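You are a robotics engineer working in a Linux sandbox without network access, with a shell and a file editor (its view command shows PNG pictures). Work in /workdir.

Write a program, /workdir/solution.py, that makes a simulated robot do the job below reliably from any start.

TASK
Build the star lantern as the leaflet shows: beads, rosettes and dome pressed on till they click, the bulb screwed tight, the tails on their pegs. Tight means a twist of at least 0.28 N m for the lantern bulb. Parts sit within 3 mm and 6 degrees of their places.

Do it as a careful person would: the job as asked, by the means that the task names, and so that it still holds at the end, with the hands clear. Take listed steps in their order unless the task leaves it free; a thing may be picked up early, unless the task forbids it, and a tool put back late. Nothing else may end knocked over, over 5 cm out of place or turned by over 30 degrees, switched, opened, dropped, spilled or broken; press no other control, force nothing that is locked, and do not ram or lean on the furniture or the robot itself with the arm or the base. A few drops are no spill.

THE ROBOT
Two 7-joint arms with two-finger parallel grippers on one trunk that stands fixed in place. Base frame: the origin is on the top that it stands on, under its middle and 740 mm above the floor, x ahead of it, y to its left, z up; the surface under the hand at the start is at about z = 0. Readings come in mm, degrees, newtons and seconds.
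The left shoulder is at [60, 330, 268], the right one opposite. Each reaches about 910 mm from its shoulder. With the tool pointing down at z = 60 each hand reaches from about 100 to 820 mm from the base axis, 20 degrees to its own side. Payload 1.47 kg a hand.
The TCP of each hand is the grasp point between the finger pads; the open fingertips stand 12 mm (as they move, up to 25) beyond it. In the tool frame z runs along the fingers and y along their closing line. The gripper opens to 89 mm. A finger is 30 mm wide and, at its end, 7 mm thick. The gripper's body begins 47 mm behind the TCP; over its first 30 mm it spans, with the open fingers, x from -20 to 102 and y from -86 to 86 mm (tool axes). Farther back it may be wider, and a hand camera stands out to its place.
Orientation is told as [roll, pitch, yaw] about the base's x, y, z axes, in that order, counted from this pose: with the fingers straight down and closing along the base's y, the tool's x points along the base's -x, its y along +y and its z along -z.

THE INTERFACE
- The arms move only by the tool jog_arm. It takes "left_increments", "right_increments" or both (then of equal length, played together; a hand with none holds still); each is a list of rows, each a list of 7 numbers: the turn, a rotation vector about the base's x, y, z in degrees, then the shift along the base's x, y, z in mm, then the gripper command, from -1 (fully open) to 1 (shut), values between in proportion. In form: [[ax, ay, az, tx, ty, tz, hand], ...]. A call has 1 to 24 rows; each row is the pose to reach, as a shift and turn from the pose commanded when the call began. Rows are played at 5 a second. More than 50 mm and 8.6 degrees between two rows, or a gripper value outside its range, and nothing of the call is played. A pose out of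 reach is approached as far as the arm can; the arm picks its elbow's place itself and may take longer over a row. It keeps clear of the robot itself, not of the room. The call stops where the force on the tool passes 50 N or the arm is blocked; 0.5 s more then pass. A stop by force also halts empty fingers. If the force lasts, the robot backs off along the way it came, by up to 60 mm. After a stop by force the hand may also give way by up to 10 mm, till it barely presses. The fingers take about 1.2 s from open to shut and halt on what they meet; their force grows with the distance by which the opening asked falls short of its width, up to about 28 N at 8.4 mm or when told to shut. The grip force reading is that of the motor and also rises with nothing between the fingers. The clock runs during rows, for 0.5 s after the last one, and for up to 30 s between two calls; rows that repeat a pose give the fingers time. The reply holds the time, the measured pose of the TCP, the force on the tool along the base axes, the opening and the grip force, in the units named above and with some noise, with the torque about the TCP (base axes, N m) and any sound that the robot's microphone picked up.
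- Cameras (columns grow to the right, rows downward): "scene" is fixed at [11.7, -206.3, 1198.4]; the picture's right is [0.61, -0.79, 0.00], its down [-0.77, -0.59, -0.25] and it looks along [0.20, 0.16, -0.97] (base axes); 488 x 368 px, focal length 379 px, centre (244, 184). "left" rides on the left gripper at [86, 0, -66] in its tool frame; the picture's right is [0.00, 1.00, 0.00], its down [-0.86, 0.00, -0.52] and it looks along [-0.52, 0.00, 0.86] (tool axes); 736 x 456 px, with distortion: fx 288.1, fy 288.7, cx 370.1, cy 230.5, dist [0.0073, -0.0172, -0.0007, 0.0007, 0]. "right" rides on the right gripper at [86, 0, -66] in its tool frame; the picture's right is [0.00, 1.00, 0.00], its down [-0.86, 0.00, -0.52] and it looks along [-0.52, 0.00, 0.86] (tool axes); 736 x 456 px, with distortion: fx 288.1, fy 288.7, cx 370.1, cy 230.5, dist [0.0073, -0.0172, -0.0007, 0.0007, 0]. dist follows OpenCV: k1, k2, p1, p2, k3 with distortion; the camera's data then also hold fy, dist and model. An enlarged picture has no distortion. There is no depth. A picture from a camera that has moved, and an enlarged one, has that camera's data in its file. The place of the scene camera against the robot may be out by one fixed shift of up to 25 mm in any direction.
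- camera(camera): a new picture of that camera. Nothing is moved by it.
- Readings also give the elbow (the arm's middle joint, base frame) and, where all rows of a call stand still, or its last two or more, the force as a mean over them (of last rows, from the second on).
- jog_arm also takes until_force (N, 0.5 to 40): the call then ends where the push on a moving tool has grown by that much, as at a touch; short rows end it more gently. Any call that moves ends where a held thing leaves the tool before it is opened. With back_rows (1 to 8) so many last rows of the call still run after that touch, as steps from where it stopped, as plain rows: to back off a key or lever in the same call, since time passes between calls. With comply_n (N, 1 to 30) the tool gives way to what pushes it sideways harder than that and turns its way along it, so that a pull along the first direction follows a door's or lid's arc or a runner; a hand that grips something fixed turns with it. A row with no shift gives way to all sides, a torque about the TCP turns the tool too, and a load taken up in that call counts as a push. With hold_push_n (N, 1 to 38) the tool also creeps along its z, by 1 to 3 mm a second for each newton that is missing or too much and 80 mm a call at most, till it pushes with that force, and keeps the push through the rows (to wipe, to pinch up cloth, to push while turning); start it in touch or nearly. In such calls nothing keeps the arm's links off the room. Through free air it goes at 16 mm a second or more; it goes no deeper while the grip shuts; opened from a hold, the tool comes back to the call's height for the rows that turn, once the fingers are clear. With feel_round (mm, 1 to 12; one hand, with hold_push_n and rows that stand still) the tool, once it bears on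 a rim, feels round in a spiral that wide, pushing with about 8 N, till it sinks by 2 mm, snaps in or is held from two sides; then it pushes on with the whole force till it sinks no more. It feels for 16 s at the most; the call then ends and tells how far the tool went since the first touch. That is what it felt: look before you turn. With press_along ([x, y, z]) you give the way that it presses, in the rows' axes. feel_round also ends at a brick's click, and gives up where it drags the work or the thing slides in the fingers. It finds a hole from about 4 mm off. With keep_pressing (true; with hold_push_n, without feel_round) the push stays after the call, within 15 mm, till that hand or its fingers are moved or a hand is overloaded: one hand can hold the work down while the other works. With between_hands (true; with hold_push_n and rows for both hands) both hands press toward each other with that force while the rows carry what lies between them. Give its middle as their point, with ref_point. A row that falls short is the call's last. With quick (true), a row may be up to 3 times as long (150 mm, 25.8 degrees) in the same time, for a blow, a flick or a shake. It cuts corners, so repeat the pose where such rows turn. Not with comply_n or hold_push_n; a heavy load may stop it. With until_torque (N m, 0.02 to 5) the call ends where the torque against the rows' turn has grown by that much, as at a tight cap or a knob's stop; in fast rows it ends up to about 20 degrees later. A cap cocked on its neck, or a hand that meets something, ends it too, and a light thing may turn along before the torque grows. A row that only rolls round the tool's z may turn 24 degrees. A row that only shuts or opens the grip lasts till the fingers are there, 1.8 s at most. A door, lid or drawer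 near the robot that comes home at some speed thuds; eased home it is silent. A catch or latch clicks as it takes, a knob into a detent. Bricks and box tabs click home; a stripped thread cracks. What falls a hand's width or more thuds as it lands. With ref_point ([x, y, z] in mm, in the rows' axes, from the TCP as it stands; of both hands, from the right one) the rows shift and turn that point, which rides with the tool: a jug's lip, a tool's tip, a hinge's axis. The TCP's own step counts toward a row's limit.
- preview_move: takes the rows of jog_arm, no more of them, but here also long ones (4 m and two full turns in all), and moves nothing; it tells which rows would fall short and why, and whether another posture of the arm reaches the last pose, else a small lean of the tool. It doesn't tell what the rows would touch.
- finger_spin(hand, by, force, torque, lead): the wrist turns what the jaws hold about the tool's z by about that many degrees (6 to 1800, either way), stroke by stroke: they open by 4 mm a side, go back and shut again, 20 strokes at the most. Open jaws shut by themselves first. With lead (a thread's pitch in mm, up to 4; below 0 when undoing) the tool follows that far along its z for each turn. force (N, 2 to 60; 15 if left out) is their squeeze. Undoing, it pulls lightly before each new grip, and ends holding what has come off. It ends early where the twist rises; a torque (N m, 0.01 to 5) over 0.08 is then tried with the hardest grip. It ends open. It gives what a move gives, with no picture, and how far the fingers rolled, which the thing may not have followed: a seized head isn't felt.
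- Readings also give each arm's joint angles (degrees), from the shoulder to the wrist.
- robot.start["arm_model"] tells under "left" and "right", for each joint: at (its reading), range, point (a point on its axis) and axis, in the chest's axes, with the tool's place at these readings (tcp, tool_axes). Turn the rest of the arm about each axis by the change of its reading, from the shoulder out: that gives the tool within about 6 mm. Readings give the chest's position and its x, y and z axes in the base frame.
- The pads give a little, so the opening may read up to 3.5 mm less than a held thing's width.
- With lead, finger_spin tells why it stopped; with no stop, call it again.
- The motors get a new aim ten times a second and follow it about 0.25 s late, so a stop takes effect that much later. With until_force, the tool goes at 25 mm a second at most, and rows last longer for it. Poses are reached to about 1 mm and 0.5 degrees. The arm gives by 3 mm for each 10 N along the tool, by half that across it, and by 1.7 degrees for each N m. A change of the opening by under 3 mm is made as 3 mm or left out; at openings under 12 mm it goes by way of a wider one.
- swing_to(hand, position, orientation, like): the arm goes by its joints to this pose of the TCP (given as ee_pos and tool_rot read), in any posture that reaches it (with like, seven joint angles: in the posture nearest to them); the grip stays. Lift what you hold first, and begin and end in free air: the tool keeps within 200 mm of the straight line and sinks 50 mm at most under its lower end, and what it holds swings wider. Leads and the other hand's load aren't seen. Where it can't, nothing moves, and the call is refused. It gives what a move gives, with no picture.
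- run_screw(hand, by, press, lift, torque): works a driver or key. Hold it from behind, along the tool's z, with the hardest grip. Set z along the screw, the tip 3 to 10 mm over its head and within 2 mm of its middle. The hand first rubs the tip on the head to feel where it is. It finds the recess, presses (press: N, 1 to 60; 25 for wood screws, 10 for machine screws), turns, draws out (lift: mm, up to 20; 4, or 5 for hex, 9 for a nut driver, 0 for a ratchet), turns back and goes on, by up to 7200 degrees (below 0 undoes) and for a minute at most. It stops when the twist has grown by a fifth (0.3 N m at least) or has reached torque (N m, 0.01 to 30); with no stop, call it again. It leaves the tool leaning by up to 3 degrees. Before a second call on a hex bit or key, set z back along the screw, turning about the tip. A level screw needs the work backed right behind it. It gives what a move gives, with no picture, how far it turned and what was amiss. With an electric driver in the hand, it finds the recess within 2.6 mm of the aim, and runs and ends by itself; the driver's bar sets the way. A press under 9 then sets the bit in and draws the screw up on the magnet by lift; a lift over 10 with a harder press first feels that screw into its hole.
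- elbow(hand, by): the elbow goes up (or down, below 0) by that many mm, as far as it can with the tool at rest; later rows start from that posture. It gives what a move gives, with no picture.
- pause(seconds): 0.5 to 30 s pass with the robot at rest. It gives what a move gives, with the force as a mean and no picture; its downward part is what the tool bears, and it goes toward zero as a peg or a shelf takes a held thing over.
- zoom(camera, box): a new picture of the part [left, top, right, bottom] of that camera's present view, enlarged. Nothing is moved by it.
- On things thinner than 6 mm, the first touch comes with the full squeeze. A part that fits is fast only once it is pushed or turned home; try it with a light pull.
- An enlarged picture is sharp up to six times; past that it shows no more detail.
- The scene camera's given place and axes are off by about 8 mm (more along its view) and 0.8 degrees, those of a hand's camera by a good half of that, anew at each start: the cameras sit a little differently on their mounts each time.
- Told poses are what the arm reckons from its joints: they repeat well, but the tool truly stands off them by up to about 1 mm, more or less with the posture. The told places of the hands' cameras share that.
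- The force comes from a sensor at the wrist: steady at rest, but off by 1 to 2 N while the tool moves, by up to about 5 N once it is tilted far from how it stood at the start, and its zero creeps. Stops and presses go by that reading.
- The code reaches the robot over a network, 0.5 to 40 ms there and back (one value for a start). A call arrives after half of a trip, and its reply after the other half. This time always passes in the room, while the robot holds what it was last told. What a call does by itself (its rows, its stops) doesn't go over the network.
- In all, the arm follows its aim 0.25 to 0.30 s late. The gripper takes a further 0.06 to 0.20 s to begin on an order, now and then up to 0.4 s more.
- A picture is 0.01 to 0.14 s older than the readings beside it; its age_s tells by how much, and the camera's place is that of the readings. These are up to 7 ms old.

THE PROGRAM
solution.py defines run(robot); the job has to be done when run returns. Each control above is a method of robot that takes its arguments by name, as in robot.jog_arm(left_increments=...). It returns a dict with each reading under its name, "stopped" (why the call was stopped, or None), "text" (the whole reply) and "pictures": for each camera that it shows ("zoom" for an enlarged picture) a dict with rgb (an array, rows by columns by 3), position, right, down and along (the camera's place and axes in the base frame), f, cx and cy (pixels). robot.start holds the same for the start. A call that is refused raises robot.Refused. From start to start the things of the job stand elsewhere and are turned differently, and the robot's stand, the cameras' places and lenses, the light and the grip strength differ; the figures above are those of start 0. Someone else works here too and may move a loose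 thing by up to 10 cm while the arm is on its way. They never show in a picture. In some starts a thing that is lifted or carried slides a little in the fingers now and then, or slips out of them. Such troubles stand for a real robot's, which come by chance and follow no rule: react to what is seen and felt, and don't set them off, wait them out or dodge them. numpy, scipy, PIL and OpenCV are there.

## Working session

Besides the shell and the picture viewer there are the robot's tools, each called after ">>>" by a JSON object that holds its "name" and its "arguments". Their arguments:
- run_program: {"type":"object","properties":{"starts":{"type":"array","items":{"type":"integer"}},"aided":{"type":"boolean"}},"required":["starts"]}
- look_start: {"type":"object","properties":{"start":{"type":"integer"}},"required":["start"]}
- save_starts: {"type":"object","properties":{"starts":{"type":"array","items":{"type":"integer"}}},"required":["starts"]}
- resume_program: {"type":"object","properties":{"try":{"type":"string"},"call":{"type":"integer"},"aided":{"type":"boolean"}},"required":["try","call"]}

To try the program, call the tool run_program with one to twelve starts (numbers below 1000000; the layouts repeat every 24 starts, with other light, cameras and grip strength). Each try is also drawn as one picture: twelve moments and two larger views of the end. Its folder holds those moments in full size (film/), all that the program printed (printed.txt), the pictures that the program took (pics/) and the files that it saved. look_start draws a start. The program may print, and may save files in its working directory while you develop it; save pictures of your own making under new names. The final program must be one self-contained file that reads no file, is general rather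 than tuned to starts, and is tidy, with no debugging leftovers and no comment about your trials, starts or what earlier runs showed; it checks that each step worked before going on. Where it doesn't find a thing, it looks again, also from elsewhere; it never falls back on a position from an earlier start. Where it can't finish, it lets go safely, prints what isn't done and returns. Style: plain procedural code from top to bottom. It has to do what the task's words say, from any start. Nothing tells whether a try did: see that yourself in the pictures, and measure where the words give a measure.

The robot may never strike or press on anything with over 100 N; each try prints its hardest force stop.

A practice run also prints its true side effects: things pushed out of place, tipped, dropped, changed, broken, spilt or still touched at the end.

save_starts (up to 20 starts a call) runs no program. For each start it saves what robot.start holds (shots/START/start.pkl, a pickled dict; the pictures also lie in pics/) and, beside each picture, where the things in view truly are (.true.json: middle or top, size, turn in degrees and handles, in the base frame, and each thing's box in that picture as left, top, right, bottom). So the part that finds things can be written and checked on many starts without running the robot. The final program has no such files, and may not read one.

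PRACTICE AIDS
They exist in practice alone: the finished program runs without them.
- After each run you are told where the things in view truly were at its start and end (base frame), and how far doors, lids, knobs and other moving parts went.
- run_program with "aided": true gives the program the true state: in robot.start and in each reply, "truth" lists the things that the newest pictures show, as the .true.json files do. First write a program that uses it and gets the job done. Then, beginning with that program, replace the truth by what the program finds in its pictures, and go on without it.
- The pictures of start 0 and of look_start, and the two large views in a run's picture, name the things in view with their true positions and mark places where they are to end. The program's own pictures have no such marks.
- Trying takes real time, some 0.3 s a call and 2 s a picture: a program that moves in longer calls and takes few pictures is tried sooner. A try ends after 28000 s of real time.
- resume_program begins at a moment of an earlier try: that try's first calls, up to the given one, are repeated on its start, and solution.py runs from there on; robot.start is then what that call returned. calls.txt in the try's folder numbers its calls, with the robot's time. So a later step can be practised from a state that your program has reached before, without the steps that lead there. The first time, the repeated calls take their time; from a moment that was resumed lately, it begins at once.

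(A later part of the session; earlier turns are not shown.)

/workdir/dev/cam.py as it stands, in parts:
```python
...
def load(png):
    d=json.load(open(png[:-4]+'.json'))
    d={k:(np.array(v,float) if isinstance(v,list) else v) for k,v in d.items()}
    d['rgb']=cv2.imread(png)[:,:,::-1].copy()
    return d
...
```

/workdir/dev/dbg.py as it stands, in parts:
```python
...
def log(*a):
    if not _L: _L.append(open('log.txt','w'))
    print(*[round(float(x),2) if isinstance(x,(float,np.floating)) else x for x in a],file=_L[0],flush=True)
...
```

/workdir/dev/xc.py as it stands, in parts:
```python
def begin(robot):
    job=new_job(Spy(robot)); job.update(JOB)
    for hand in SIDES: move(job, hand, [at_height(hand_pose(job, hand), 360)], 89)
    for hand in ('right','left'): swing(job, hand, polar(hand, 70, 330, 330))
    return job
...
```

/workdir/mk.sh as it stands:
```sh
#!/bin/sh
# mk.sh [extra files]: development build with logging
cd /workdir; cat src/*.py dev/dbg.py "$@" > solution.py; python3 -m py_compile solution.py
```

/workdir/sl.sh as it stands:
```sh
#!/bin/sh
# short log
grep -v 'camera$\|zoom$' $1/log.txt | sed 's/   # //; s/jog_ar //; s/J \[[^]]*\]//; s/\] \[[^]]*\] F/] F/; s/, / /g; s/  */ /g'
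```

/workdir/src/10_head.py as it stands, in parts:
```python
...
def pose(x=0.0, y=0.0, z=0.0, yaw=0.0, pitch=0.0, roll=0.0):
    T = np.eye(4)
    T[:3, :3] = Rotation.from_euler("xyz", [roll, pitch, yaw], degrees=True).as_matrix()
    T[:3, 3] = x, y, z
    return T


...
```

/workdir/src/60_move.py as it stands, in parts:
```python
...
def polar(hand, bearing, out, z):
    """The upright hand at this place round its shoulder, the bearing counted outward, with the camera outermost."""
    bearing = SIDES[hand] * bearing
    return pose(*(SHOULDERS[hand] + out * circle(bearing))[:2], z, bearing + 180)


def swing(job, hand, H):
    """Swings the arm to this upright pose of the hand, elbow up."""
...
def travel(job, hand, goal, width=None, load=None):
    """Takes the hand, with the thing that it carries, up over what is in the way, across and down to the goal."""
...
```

View /workdir/runs/004_start0/pics/005_zoom.png

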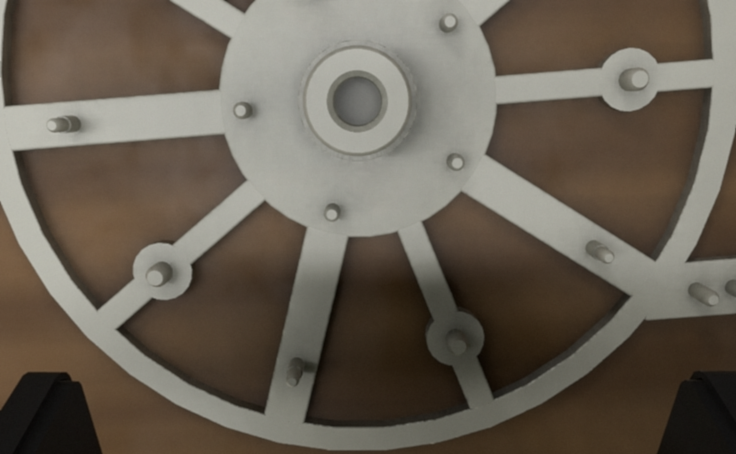

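View /workdir/runs/016_start0/film.png

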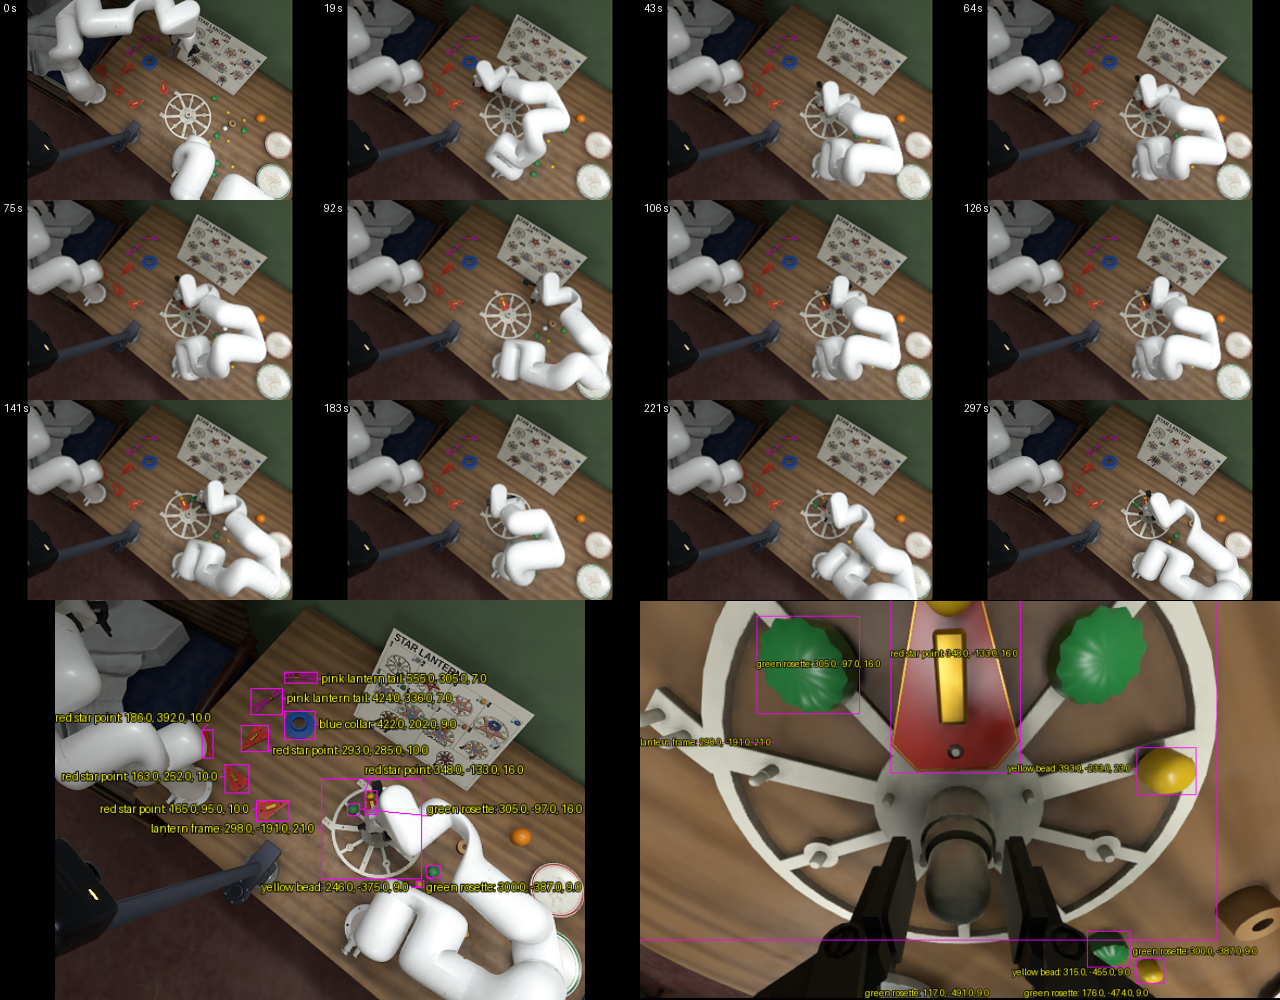

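```bash
cd /workdir && ./sl.sh runs/016_start0 | sed -n 18,100p | cut -c1-200 | sed 's/stopped in row \([0-9]*\) (right hand): FORCE.*/STOP/'
```

```text
touch [-1.64 -1.32 0.19]
16 t44 r {'hold_push_n': 8 'feel_round': 3} [331.4 -129.3 40.0] F [1.4 1.4 6.5] w 12.0 28.1 the right tool went since the first touch: [1.3 -2.4 -0.5]
held point [-0.18 0.1 1.2 ] tilt 0.24 0.73
frame [-1.59 1.03 0.73 0.04 -0.01 -0.22] 0.92
seated [-1.54 -0.05 0.46]
19 t46 r [331.3 -129.6 40.0] F [-0.2 -0.2 0.0] w 24.0 0.2 
20 t47 r [329.3 -130.3 93.0] F [0.1 -0.1 0.2] w 24.0 0.0 
BRING bead 2 2.65 (0 0)
21 t50 r [452.6 -364.5 97.3] F [-0.1 0.0 0.0] w 34.8 0.0 
check bead [-1.67 -0.31 -0. -0. 0. 0. ] 0.77
23 t52 r [451.4 -363.5 50.0] F [-0.2 0.0 -0.2] w 34.8 0.0 
24 t53 r {'until_force': 6} [451.8 -364.9 27.7] F [-0.4 -0.1 -0.1] w 34.8 0.0 
25 t55 r [451.7 -365.0 27.6] F [-0.1 -0.1 0.1] w 18.4 28.3 
26 t58 r [347.9 -101.6 54.5] F [-0.1 -0.1 0.1] w 18.4 28.4 
held bead [ 1.11 0.15 -0.41] tilt 0.49 0.98
frame [ 0.54 0.06 0.42 0.02 -0.01 0. ] 0.89
goal [ 348.87 -100.5 42.48]
29 t59 r [348.6 -101.2 54.4] F [-0.2 -0.1 -0.2] w 18.4 27.7 
30 t60 r {'until_force': 3} [349.3 -100.8 49.0] F [0.0 -0.1 0.2] w 18.4 28.2 STOP
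touch [ 0.43 -0.3 6.52]
31 t62 r [349.5 -100.9 48.0] F [0.1 -0.4 0.1] w 18.4 28.4 
32 t63 r [349.5 -100.9 47.0] F [-0.4 -0.4 0.2] w 18.4 28.7 
33 t64 r [349.4 -100.7 45.5] F [-0.2 -0.4 -0.1] w 18.4 27.7 
34 t65 r [349.3 -100.8 44.0] F [-0.4 -0.5 0.2] w 18.4 27.9 
35 t66 r [349.6 -100.9 43.1] F [-0.1 -0.3 0.2] w 18.4 27.9 
36 t67 r [349.6 -100.9 42.9] F [-1.2 -1.3 3.7] w 18.4 28.4 
37 t69 r [349.7 -100.2 42.3] F [-0.9 -2.2 7.1] w 18.4 27.2 
38 t70 r [349.7 -100.1 42.1] F [-1.9 -3.3 10.3] w 18.4 28.2 
39 t71 r [349.7 -100.1 41.9] F [-3.1 -4.5 13.9] w 18.4 28.0 
40 t72 r [350.0 -100.1 41.2] F [-4.1 -5.1 17.4] w 18.4 28.0 
41 t73 r [350.5 -100.1 40.3] F [-4.6 -5.0 18.4] w 18.4 27.6 heard: snap
42 t74 r [350.7 -99.8 39.9] F [-3.9 -5.1 21.0] w 18.4 28.5 
43 t76 r [350.4 -99.3 39.3] F [-4.9 -6.4 25.1] w 18.4 27.5 
44 t77 r [350.4 -99.3 39.2] F [-5.9 -7.1 28.9] w 18.4 27.5 
45 t78 r [350.6 -99.2 39.1] F [-6.8 -8.3 33.0] w 18.4 28.0 
46 t79 r [349.6 -99.7 38.8] F [1.0 0.7 2.9] w 18.4 27.8 
47 t80 r [349.0 -100.4 38.9] F [-0.2 0.0 1.0] w 18.4 28.0 
48 t81 r [348.8 -100.5 39.2] F [-0.4 -0.2 -2.5] w 18.4 27.5 
49 t82 r [349.1 -101.1 41.4] F [0.0 -0.2 -2.8] w 18.4 27.6 
50 t84 r [349.2 -101.2 42.7] F [-0.1 -0.1 -2.9] w 18.4 27.8 
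51 t85 r [348.9 -100.8 44.5] F [0.5 -0.1 -3.1] w 18.4 28.0 
held bead [ 1.64 -0.03 1.81] tilt 0.1 0.94
frame [-1.14 -1.49 3.78 -0.65 0.69 -0.17] 0.89
seated [-3.46 -0. -1.19]
54 t86 r [349.1 -101.2 45.2] F [0.0 -0.1 -0.2] w 30.4 0.1 
55 t88 r [349.2 -100.3 100.5] F [-0.2 -0.3 0.0] w 30.4 0.1 
BRING rosette 1 2.92 (0 0)
56 t91 r [475.9 -252.4 95.8] F [0.2 0.0 -0.2] w 49.6 0.1 
check rosette [-0.78 -0.46 0. -0. -0. -0. ] 0.94
58 t92 r [475.6 -251.1 50.3] F [-0.1 0.1 0.3] w 49.6 0.0 
59 t94 r {'until_force': 6} [475.2 -252.0 27.1] F [-0.2 -0.3 0.0] w 49.6 0.1 
60 t96 r [475.2 -252.0 27.1] F [0.0 -0.4 0.3] w 34.0 28.0 
61 t100 r [384.0 -153.6 61.6] F [0.2 0.0 -0.2] w 34.0 27.7 
62 t101 r [384.3 -152.6 45.9] F [-0.1 -0.2 0.1] w 34.0 28.5 
held rosette [-0.11 0.15 0.11] tilt 0.18 0.82
frame [-0.52 -0.06 0.66 -0.03 -0.07 -0.14] 0.94
goal [ 384.93 -152.21 33.11]
65 t102 r [385.1 -151.9 44.8] F [-0.1 -0.3 0.2] w 34.0 27.9 
66 t104 r {'until_force': 3} [384.8 -151.7 39.4] F [-0.1 -0.1 -0.5] w 34.0 28.0 STOP
touch [-0.13 0.51 6.29]
67 t105 r [384.7 -151.9 38.1] F [-0.1 -0.2 -0.1] w 34.0 27.6 
68 t106 r [384.6 -151.7 37.3] F [-0.2 -0.2 -0.2] w 34.0 27.6 
69 t107 r [384.6 -152.0 35.8] F [0.0 -0.2 -0.2] w 34.0 27.4 
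70 t108 r [384.6 -152.2 34.3] F [-0.1 -0.2 -0.1] w 34.0 28.2 
71 t109 r [385.0 -151.9 34.2] F [-0.4 -0.9 3.3] w 34.0 27.9 
72 t111 r [385.3 -151.6 34.1] F [-2.7 -2.4 8.1] w 34.0 27.9 
73 t112 r [385.4 -151.6 34.0] F [-4.5 -3.5 15.3] w 34.0 27.9 
74 t113 r [385.5 -151.6 33.0] F [-4.9 -2.8 16.0] w 34.0 27.9 heard: snap
75 t114 r [385.8 -151.4 32.9] F [-6.0 -3.3 19.2] w 34.0 27.6 
76 t115 r [386.0 -151.1 32.3] F [-6.0 -4.2 21.0] w 34.0 28.2 
77 t116 r [386.4 -151.0 30.9] F [-6.2 -4.5 21.4] w 34.0 27.4 
78 t118 r [386.4 -151.0 30.7] F [-7.2 -4.4 25.7] w 34.0 27.6 
79 t119 r [386.5 -150.9 30.6] F [-8.6 -5.1 29.3] w 34.0 28.2 
80 t120 r [388.1 -150.0 30.5] F [-7.3 -3.8 30.7] w 34.0 28.2 
81 t121 r [385.3 -151.4 30.4] F [1.0 1.3 2.6] w 34.0 27.5 
82 t122 r [384.3 -152.3 30.5] F [-0.6 0.0 0.5] w 34.0 27.8 
83 t123 r [384.6 -152.6 31.2] F [-0.4 -0.2 -2.5] w 34.0 27.6 
84 t124 r [384.7 -152.3 33.4] F [-0.2 0.1 -3.1] w 34.0 28.2 
85 t126 r [384.7 -152.3 34.6] F [-0.2 0.0 -3.8] w 34.0 27.8 
86 t127 r [384.7 -152.4 35.5] F [0.0 0.0 -3.5] w 34.0 27.7 
held rosette [-0.08 -0. 3.24] tilt 0.87 0.8
frame [-0.32 0.71 3.74 -0.28 0.68 0.14] 0.83
seated [0.09 0.44 1.37]
```

```bash
cd /workdir && grep ' J ' runs/016_start0/log.txt | grep -v "until\|hold" | sed 's/   # //; s/jog_ar //; s/ F \[[^]]*\] w [0-9. ]*/ /; s/, / /g; s/  */ /g' | awk 'NR<22 || (NR>45 && NR<54) || NR>76' | cut -c1-120
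cat > dev/x5.py <<'EOF'
def run(robot):
    job=begin(robot); h='right'
    def elbow(by=300):
        job['read']=job['robot'].elbow(hand=h,by=by); log('elbow',job['read'][h+'_elbow'],job['read'][h+'_joint angles'])
    for b,o,yaw in ((-45,350,0),(20,450,60),(-70,240,-60),(60,230,0),(-60,600,90),(0,215,-100),(-85,300,0),(90,500,0)):
        travel(job,h,polar(h,b,o,150)@pose(yaw=yaw)); log('elbow',job['read'][h+'_elbow'],job['read'][h+'_joint angles'])
        elbow()
    swing(job,h,polar(h,70,330,330))
    for b,o,yaw in ((-45,350,0),(20,400,60),(-70,240,-60),(60,230,0),(-60,600,90),(0,215,-100),(-85,300,0),(-80,300,0),(90,500,0)):
        try: swing(job,h,polar(h,b,o,330)@pose(yaw=yaw))
        except robot.Refused: pass
EOF
./mk.sh dev/job0.py dev/xc.py dev/x5.py
```

```text
1 t1 l [462.9 17.5 360.2] [-0.1 -0.2 0.0] J [26 6 12 -1] 
2 t2 r [108.9 -727.7 360.0] [-0.2 -0.3 -0.2] J [-80 -15 -1 0] 
3 t5 swing_ r [173.4 -639.8 329.7] [0.1 0.1 110.1] J [-66 -29 -2 -1] 
4 t8 swing_ l [172.7 639.9 330.3] [0.2 0.0 -110.1] J [-67 -29 -2 0] 
5 t14 r [354.9 -181.1 152.6] [-0.1 -0.1 -160.6] J [-20 -30 46 26] 
6 t17 r [340.4 30.7 105.6] [0.0 0.2 -137.0] J [-12 19 66 -24] 
8 t18 r [340.3 28.6 52.0] [-0.1 -0.1 -137.1] J [ -4 25 56 -33] 
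10 t21 r [340.3 29.7 34.9] [0.2 -0.1 -137.1] J [ -1 28 52 -37] 
11 t24 r [331.7 -126.7 62.9] [-0.1 0.0 -121.5] J [-71 19 104 -32] 
14 t25 r [329.5 -128.0 60.6] [-0.1 0.0 -122.0] J [-72 19 104 -33] 
19 t46 r [331.3 -129.6 40.0] [-0.2 0.2 -121.2] J [-62 13 93 -28] 
20 t47 r [329.3 -130.3 93.0] [0.0 -0.1 -122.0] J [-81 25 115 -34] 
21 t50 r [452.6 -364.5 97.3] [-0.3 0.2 -150.0] J [-97 28 92 -38] 
23 t52 r [451.4 -363.5 50.0] [0.3 -0.3 -150.0] J [-84 27 76 -44] 
25 t55 r [451.7 -365.0 27.6] [-0.2 0.2 -150.1] J [-78 29 69 -48] 
26 t58 r [347.9 -101.6 54.5] [0.1 -0.2 -121.8] J [-50 18 85 -33] 
29 t59 r [348.6 -101.2 54.4] [0.1 -0.2 -121.9] J [-50 18 85 -33] 
31 t62 r [349.5 -100.9 48.0] [0.1 -0.2 -121.9] J [-46 18 80 -34] 
32 t63 r [349.5 -100.9 47.0] [0.1 -0.2 -121.9] J [-45 18 80 -34] 
33 t64 r [349.4 -100.7 45.5] [0.1 -0.2 -121.9] J [-45 18 79 -34] 
34 t65 r [349.3 -100.8 44.0] [0.1 -0.2 -121.9] J [-44 18 78 -34] 
65 t102 r [385.1 -151.9 44.8] [-0.2 0.0 157.1] J [-45 9 71 -18] 
67 t105 r [384.7 -151.9 38.1] [-0.2 0.0 157.1] J [-41 11 67 -21] 
68 t106 r [384.6 -151.7 37.3] [-0.2 0.0 157.1] J [-41 11 66 -22] 
69 t107 r [384.6 -152.0 35.8] [-0.2 0.0 157.1] J [-40 11 65 -22] 
70 t108 r [384.6 -152.2 34.3] [-0.2 0.0 157.1] J [-39 11 65 -23] 
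71 t109 r [385.0 -151.9 34.2] [-0.1 0.0 157.1] J [-39 12 64 -23] 
72 t111 r [385.3 -151.6 34.1] [0.0 0.0 157.1] J [-39 12 64 -23] 
73 t112 r [385.4 -151.6 34.0] [0.0 0.0 157.1] J [-39 12 64 -24] 
107 t155 r [421.1 -494.5 95.9] [0.1 0.0 149.9] J [-115 33 91 -45] 
109 t156 r [418.9 -493.3 50.1] [0.1 0.0 149.9] J [-106 34 79 -51] 
111 t159 r [419.8 -493.6 27.1] [0.0 -0.2 150.2] J [-100 35 72 -54] 
112 t164 r [290.6 -93.2 45.6] [-0.1 0.0 138.7] J [-82 6 126 -11] 
115 t165 r [289.4 -94.3 44.5] [-0.1 0.0 138.7] J [-82 6 126 -11] 
118 t184 r [290.8 -94.9 33.9] [-0.4 -0.2 138.6] J [-74 3 118 -7] 
121 t186 r [290.8 -95.0 34.0] [-0.3 -0.2 138.6] J [-74 3 118 -7] 
122 t188 r [287.7 -97.2 85.8] [-0.2 0.1 138.6] J [-84 20 126 -26] 
123 t192 r [355.8 -396.3 113.7] [0.0 -0.2 165.1] J [-124 54 112 -54] 
125 t192 r [354.8 -397.0 78.9] [0.0 0.0 165.0] J [-122 51 104 -60] 
127 t196 r [355.3 -397.1 43.6] [0.0 0.0 165.0] J [-117 47 95 -66] 
128 t199 r [297.5 -192.5 89.2] [0.2 0.0 -146.4] J [-91 48 115 -52] 
131 t200 r [297.0 -191.8 86.7] [0.2 0.0 -146.4] J [-91 47 115 -53] 
133 t221 finger r {'by': 300 'force': 20 'torque': 0.07 'lead': 3} [297.5 -191.2 74.2] [0.3 0.1 93.7] J [-100 34 122 -42
136 t248 finger r {'by': 300 'force': 20 'torque': 0.07 'lead': 3} [297.6 -191.6 70.8] [0.6 -0.1 153.6] J [-90 43 112 -5
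139 t285 finger r {'by': 300 'force': 20 'torque': 0.07 'lead': 3} [296.8 -192.1 68.2] [0.1 -0.6 -131.1] J [-83 56 105 -
142 t297 finger r {'by': 300 'force': 20 'torque': 0.07 'lead': 3} [296.9 -192.5 68.1] [0.1 -0.6 -131.4] J [-83 56 105 -
```

>>> {"name": "run_program", "arguments": {"starts": [0], "aided": true}}

```text
start 0: the program ran to its end; ended at 120 s after 41 calls; force stops 0; side effects: none; picture: runs/017_start0/film.png
truly, at the start (base frame, mm): lantern frame middle [292.0, -186.0, 21.0], turned -176.0 degrees; red star point middle [293.0, 285.0, 10.0], turned 176.0 degrees; red star point middle [165.0, 95.0, 10.0], turned -32.0 degrees; red star point middle [163.0, 252.0, 10.0], turned 74.0 degrees; red star point middle [186.0, 392.0, 10.0], turned -111.0 degrees; red star point middle [346.0, 34.0, 10.0], turned 43.0 degrees; blue collar middle [422.0, 202.0, 9.0], turned -9.0 degrees; pink lantern tail middle [555.0, 305.0, 7.0], turned -52.0 degrees; pink lantern tail middle [424.0, 336.0, 7.0], turned 166.0 degrees; yellow bead middle [470.0, -463.0, 9.0], turned -60.0 degrees; green rosette middle [176.0, -474.0, 9.0], turned -47.0 degrees; yellow bead middle [315.0, -455.0, 9.0], turned 168.0 degrees; green rosette middle [300.0, -387.0, 9.0], turned 127.0 degrees; yellow bead middle [246.0, -375.0, 9.0], turned 176.0 degrees; green rosette middle [117.0, -491.0, 9.0], turned -170.0 degrees; yellow bead middle [213.0, -550.0, 9.0], turned -78.0 degrees
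truly, at the end (base frame, mm): lantern frame middle [292.0, -186.0, 21.0], turned -176.0 degrees; red star point middle [293.0, 285.0, 10.0], turned 176.0 degrees; red star point middle [165.0, 95.0, 10.0], turned -32.0 degrees; red star point middle [163.0, 252.0, 10.0], turned 74.0 degrees; red star point middle [186.0, 392.0, 10.0], turned -111.0 degrees; red star point middle [346.0, 34.0, 10.0], turned 43.0 degrees; blue collar middle [422.0, 202.0, 9.0], turned -9.0 degrees; pink lantern tail middle [555.0, 305.0, 7.0], turned -52.0 degrees; pink lantern tail middle [424.0, 336.0, 7.0], turned 166.0 degrees; yellow bead middle [470.0, -463.0, 9.0], turned -60.0 degrees; green rosette middle [176.0, -474.0, 9.0], turned -47.0 degrees; yellow bead middle [315.0, -455.0, 9.0], turned 168.0 degrees; green rosette middle [300.0, -387.0, 9.0], turned 127.0 degrees; yellow bead middle [246.0, -375.0, 9.0], turned 176.0 degrees; green rosette middle [117.0, -491.0, 9.0], turned -170.0 degrees; yellow bead middle [213.0, -550.0, 9.0], turned -78.0 degrees
```

```bash
cd /workdir && sed 's/   # //; s/jog_ar //; s/ F \[[^]]*\] w [0-9. ]*/ /; s/, / /g; s/  */ /g' runs/017_start0/log.txt | grep -v ^elbow | cut -c1-260; python3 - <<'EOF'
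import pickle
s=pickle.load(open('/workdir/shots/0/start.pkl','rb'))
import pprint
for h in ('left','right'):
    m=s['arm_model'][h]
    print(h, {k:v for k,v in m.items() if k!='joints'})
    for j in m['joints']: print(j)
EOF
```

```text
1 t1 l [463.2 17.2 360.9] [-0.1 -0.2 0.0] J [26 6 12 -1] 
2 t2 r [108.9 -727.9 359.8] [-0.2 -0.3 -0.2] J [-80 -14 -1 0] 
3 t5 swing_ r [172.9 -639.9 330.4] [0.2 0.3 109.9] J [-67 -29 -1 -1] 
4 t8 swing_ l [172.5 640.6 329.8] [0.3 -0.1 -109.7] J [-67 -28 -2 0] 
5 t13 r [312.6 -162.4 167.2] [-0.3 -0.3 -146.1] J [-12 -39 43 30] 
6 t15 r [307.0 -82.4 150.2] [0.2 -0.1 -135.1] J [-11 -29 55 29] 
7 t16 elbow r {'by': 300} [306.8 -82.9 150.4] [0.1 -0.1 -135.1] J [ 24 -18 20 7] right hand out of reach approached as far as the arm can: row 1
8 t20 r [483.7 -484.7 150.3] [0.0 0.1 -140.0] J [ -2 2 -17 1] 
9 t21 elbow r {'by': 300} [483.6 -484.4 150.3] [0.0 0.1 -140.0] J [ -2 2 -17 1] right hand out of reach approached as far as the arm can: row 1
10 t26 r [168.9 -139.8 149.3] [0.3 0.3 -166.8] J [ 32 -56 28 25] 
11 t27 r [142.3 -104.7 149.6] [-0.2 -0.2 -169.9] J [ 34 -52 35 30] 
12 t28 elbow r {'by': 300} [142.3 -104.7 150.5] [-0.2 -0.2 -169.9] J [ 54 -45 15 13] right hand out of reach approached as far as the arm can: row 1
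13 t34 r [175.6 -528.9 149.4] [0.1 -0.1 119.9] J [-24 -56 -35 -31] 
14 t36 r [174.7 -529.3 150.3] [0.1 -0.1 119.9] J [-24 -56 -35 -31] 
15 t37 elbow r {'by': 300} [174.3 -529.3 150.1] [-0.1 -0.1 120.0] J [-48 -48 -12 -10] right hand out of reach approached as far as the arm can: row 1
16 t41 r [267.5 -383.9 150.2] [-0.1 0.2 -160.2] J [ -8 -53 -6 -5] 
17 t46 r [429.7 -84.2 149.3] [0.0 -0.3 -76.2] J [28 1 5 0] 
18 t49 r [360.6 189.8 150.7] [0.1 0.0 -29.8] J [ 44 30 19 -11] 
19 t50 elbow r {'by': 300} [360.6 189.7 150.8] [0.1 0.0 -29.8] J [ 44 30 19 -11] right hand out of reach approached as far as the arm can: row 1
20 t54 r [397.5 -51.4 150.3] [0.1 0.3 -114.8] J [33 0 6 0] 
21 t59 r [333.5 -240.1 150.7] [-0.4 -0.2 156.1] J [ 15 -31 2 1] 
22 t63 r [274.8 -330.1 149.7] [0.4 0.0 79.6] J [ -8 -52 9 8] 
23 t64 elbow r {'by': 300} [274.8 -330.1 149.8] [0.4 0.0 79.7] J [ -8 -52 9 8] right hand out of reach approached as far as the arm can: row 1
24 t69 r [225.2 -193.8 359.6] [0.3 0.2 166.3] J [ 24 -51 8 6] 
25 t73 r [85.9 -31.0 220.4] [-0.2 -0.1 -94.9] J [ 61 -36 20 13] 
26 t74 r [86.4 -30.9 149.9] [-0.2 -0.2 -95.0] J [ 61 -30 23 14] 
27 t76 elbow r {'by': 300} [86.1 -31.0 149.8] [-0.2 -0.1 -94.9] J [ 77 -28 7 4] right hand out of reach approached as far as the arm can: row 1
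28 t80 r [273.0 -303.3 360.2] [0.0 0.2 -173.0] J [ 41 -55 -17 -14] 
29 t85 r [159.0 -759.3 360.0] [-0.1 -0.3 102.8] J [ 19 -41 -66 -37] 
30 t88 r [60.1 -829.6 149.9] [0.0 0.2 90.3] J [ 19 -53 -91 -55] 
31 t89 elbow r {'by': 300} [60.8 -829.7 150.1] [0.2 0.1 90.4] J [ 39 -17 -126 -17] right hand out of reach approached as far as the arm can: row 1
32 t92 swing_ r [173.3 -639.6 329.6] [0.0 -0.1 109.9] J [-67 -29 -1 0] 
33 t95 swing_ r [307.0 -81.8 330.3] [0.0 -0.1 -135.0] J [ 44 -24 0 0] 
34 t97 swing_ r [436.0 -467.5 329.9] [0.0 0.0 -140.0] J [-18 -15 -1 0] 
35 t100 swing_ r [141.8 -105.1 329.8] [-0.2 0.2 -170.0] J [ 66 -47 2 1] 
36 t104 swing_ r [175.2 -529.4 329.8] [0.0 -0.1 119.9] J [-58 -49 -1 0] 
37 t107 swing_ r [360.4 188.9 330.5] [-0.2 -0.2 -29.9] J [58 27 2 -1] 
38 t112 swing_ r [275.0 -329.8 330.7] [-0.1 -0.1 79.9] J [ 1 -52 0 0] 
39 t115 swing_ r [86.0 -31.2 329.8] [0.1 0.1 -95.0] J [ 82 -35 2 1] 
40 t116 swing_ r [111.8 -34.7 330.4] [0.0 0.0 -100.0] J [ 82 -35 -1 0] 
41 t120 swing_ r [60.0 -830.0 330.1] [0.1 -0.1 90.1] J [-89 4 0 0] 
left {'at': [26.49, 6.11, 12.15, 94.03, -1.35, 79.85, -141.18], 'range': [[-175.0, 175.0], [-116.0, 118.0], [-175.0, 175.0], [-3.0, 181.0], [-175.0, 175.0], [-95.0, 178.0], [-175.0, 175.0]], 'point': [[60.0, 330.0, 0.0], [60.0, 330.0, 0.0], [87.9, 316.1, 291.4], [128.7, 283.4, 285.9], [403.2, 65.1, 302.7], [403.2, 65.1, 302.7], [462.6, 17.4, 205.9]], 'axis': [[0.0, 0.0, -1.0], [0.446, 0.8951, 0.0], [-0.0953, 0.0475, -0.9943], [0.6233, 0.7817, -0.0224], [-0.7676, 0.617, 0.1737], [0.6266, 0.7793, 0.0008], [-0.0025, 0.001, 1.0]], 'slides': [False, False, False, False, False, False, False], 'tcp': [463.0, 17.2, 56.1], 'tool_axes': [[-1.0, -0.0004, -0.0025], [-0.0004, 1.0, -0.001], [0.0025, -0.001, -1.0]]}Traceback (most recent call last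):
  File "<stdin>", line 7, in <module>
KeyError: 'joints'
```

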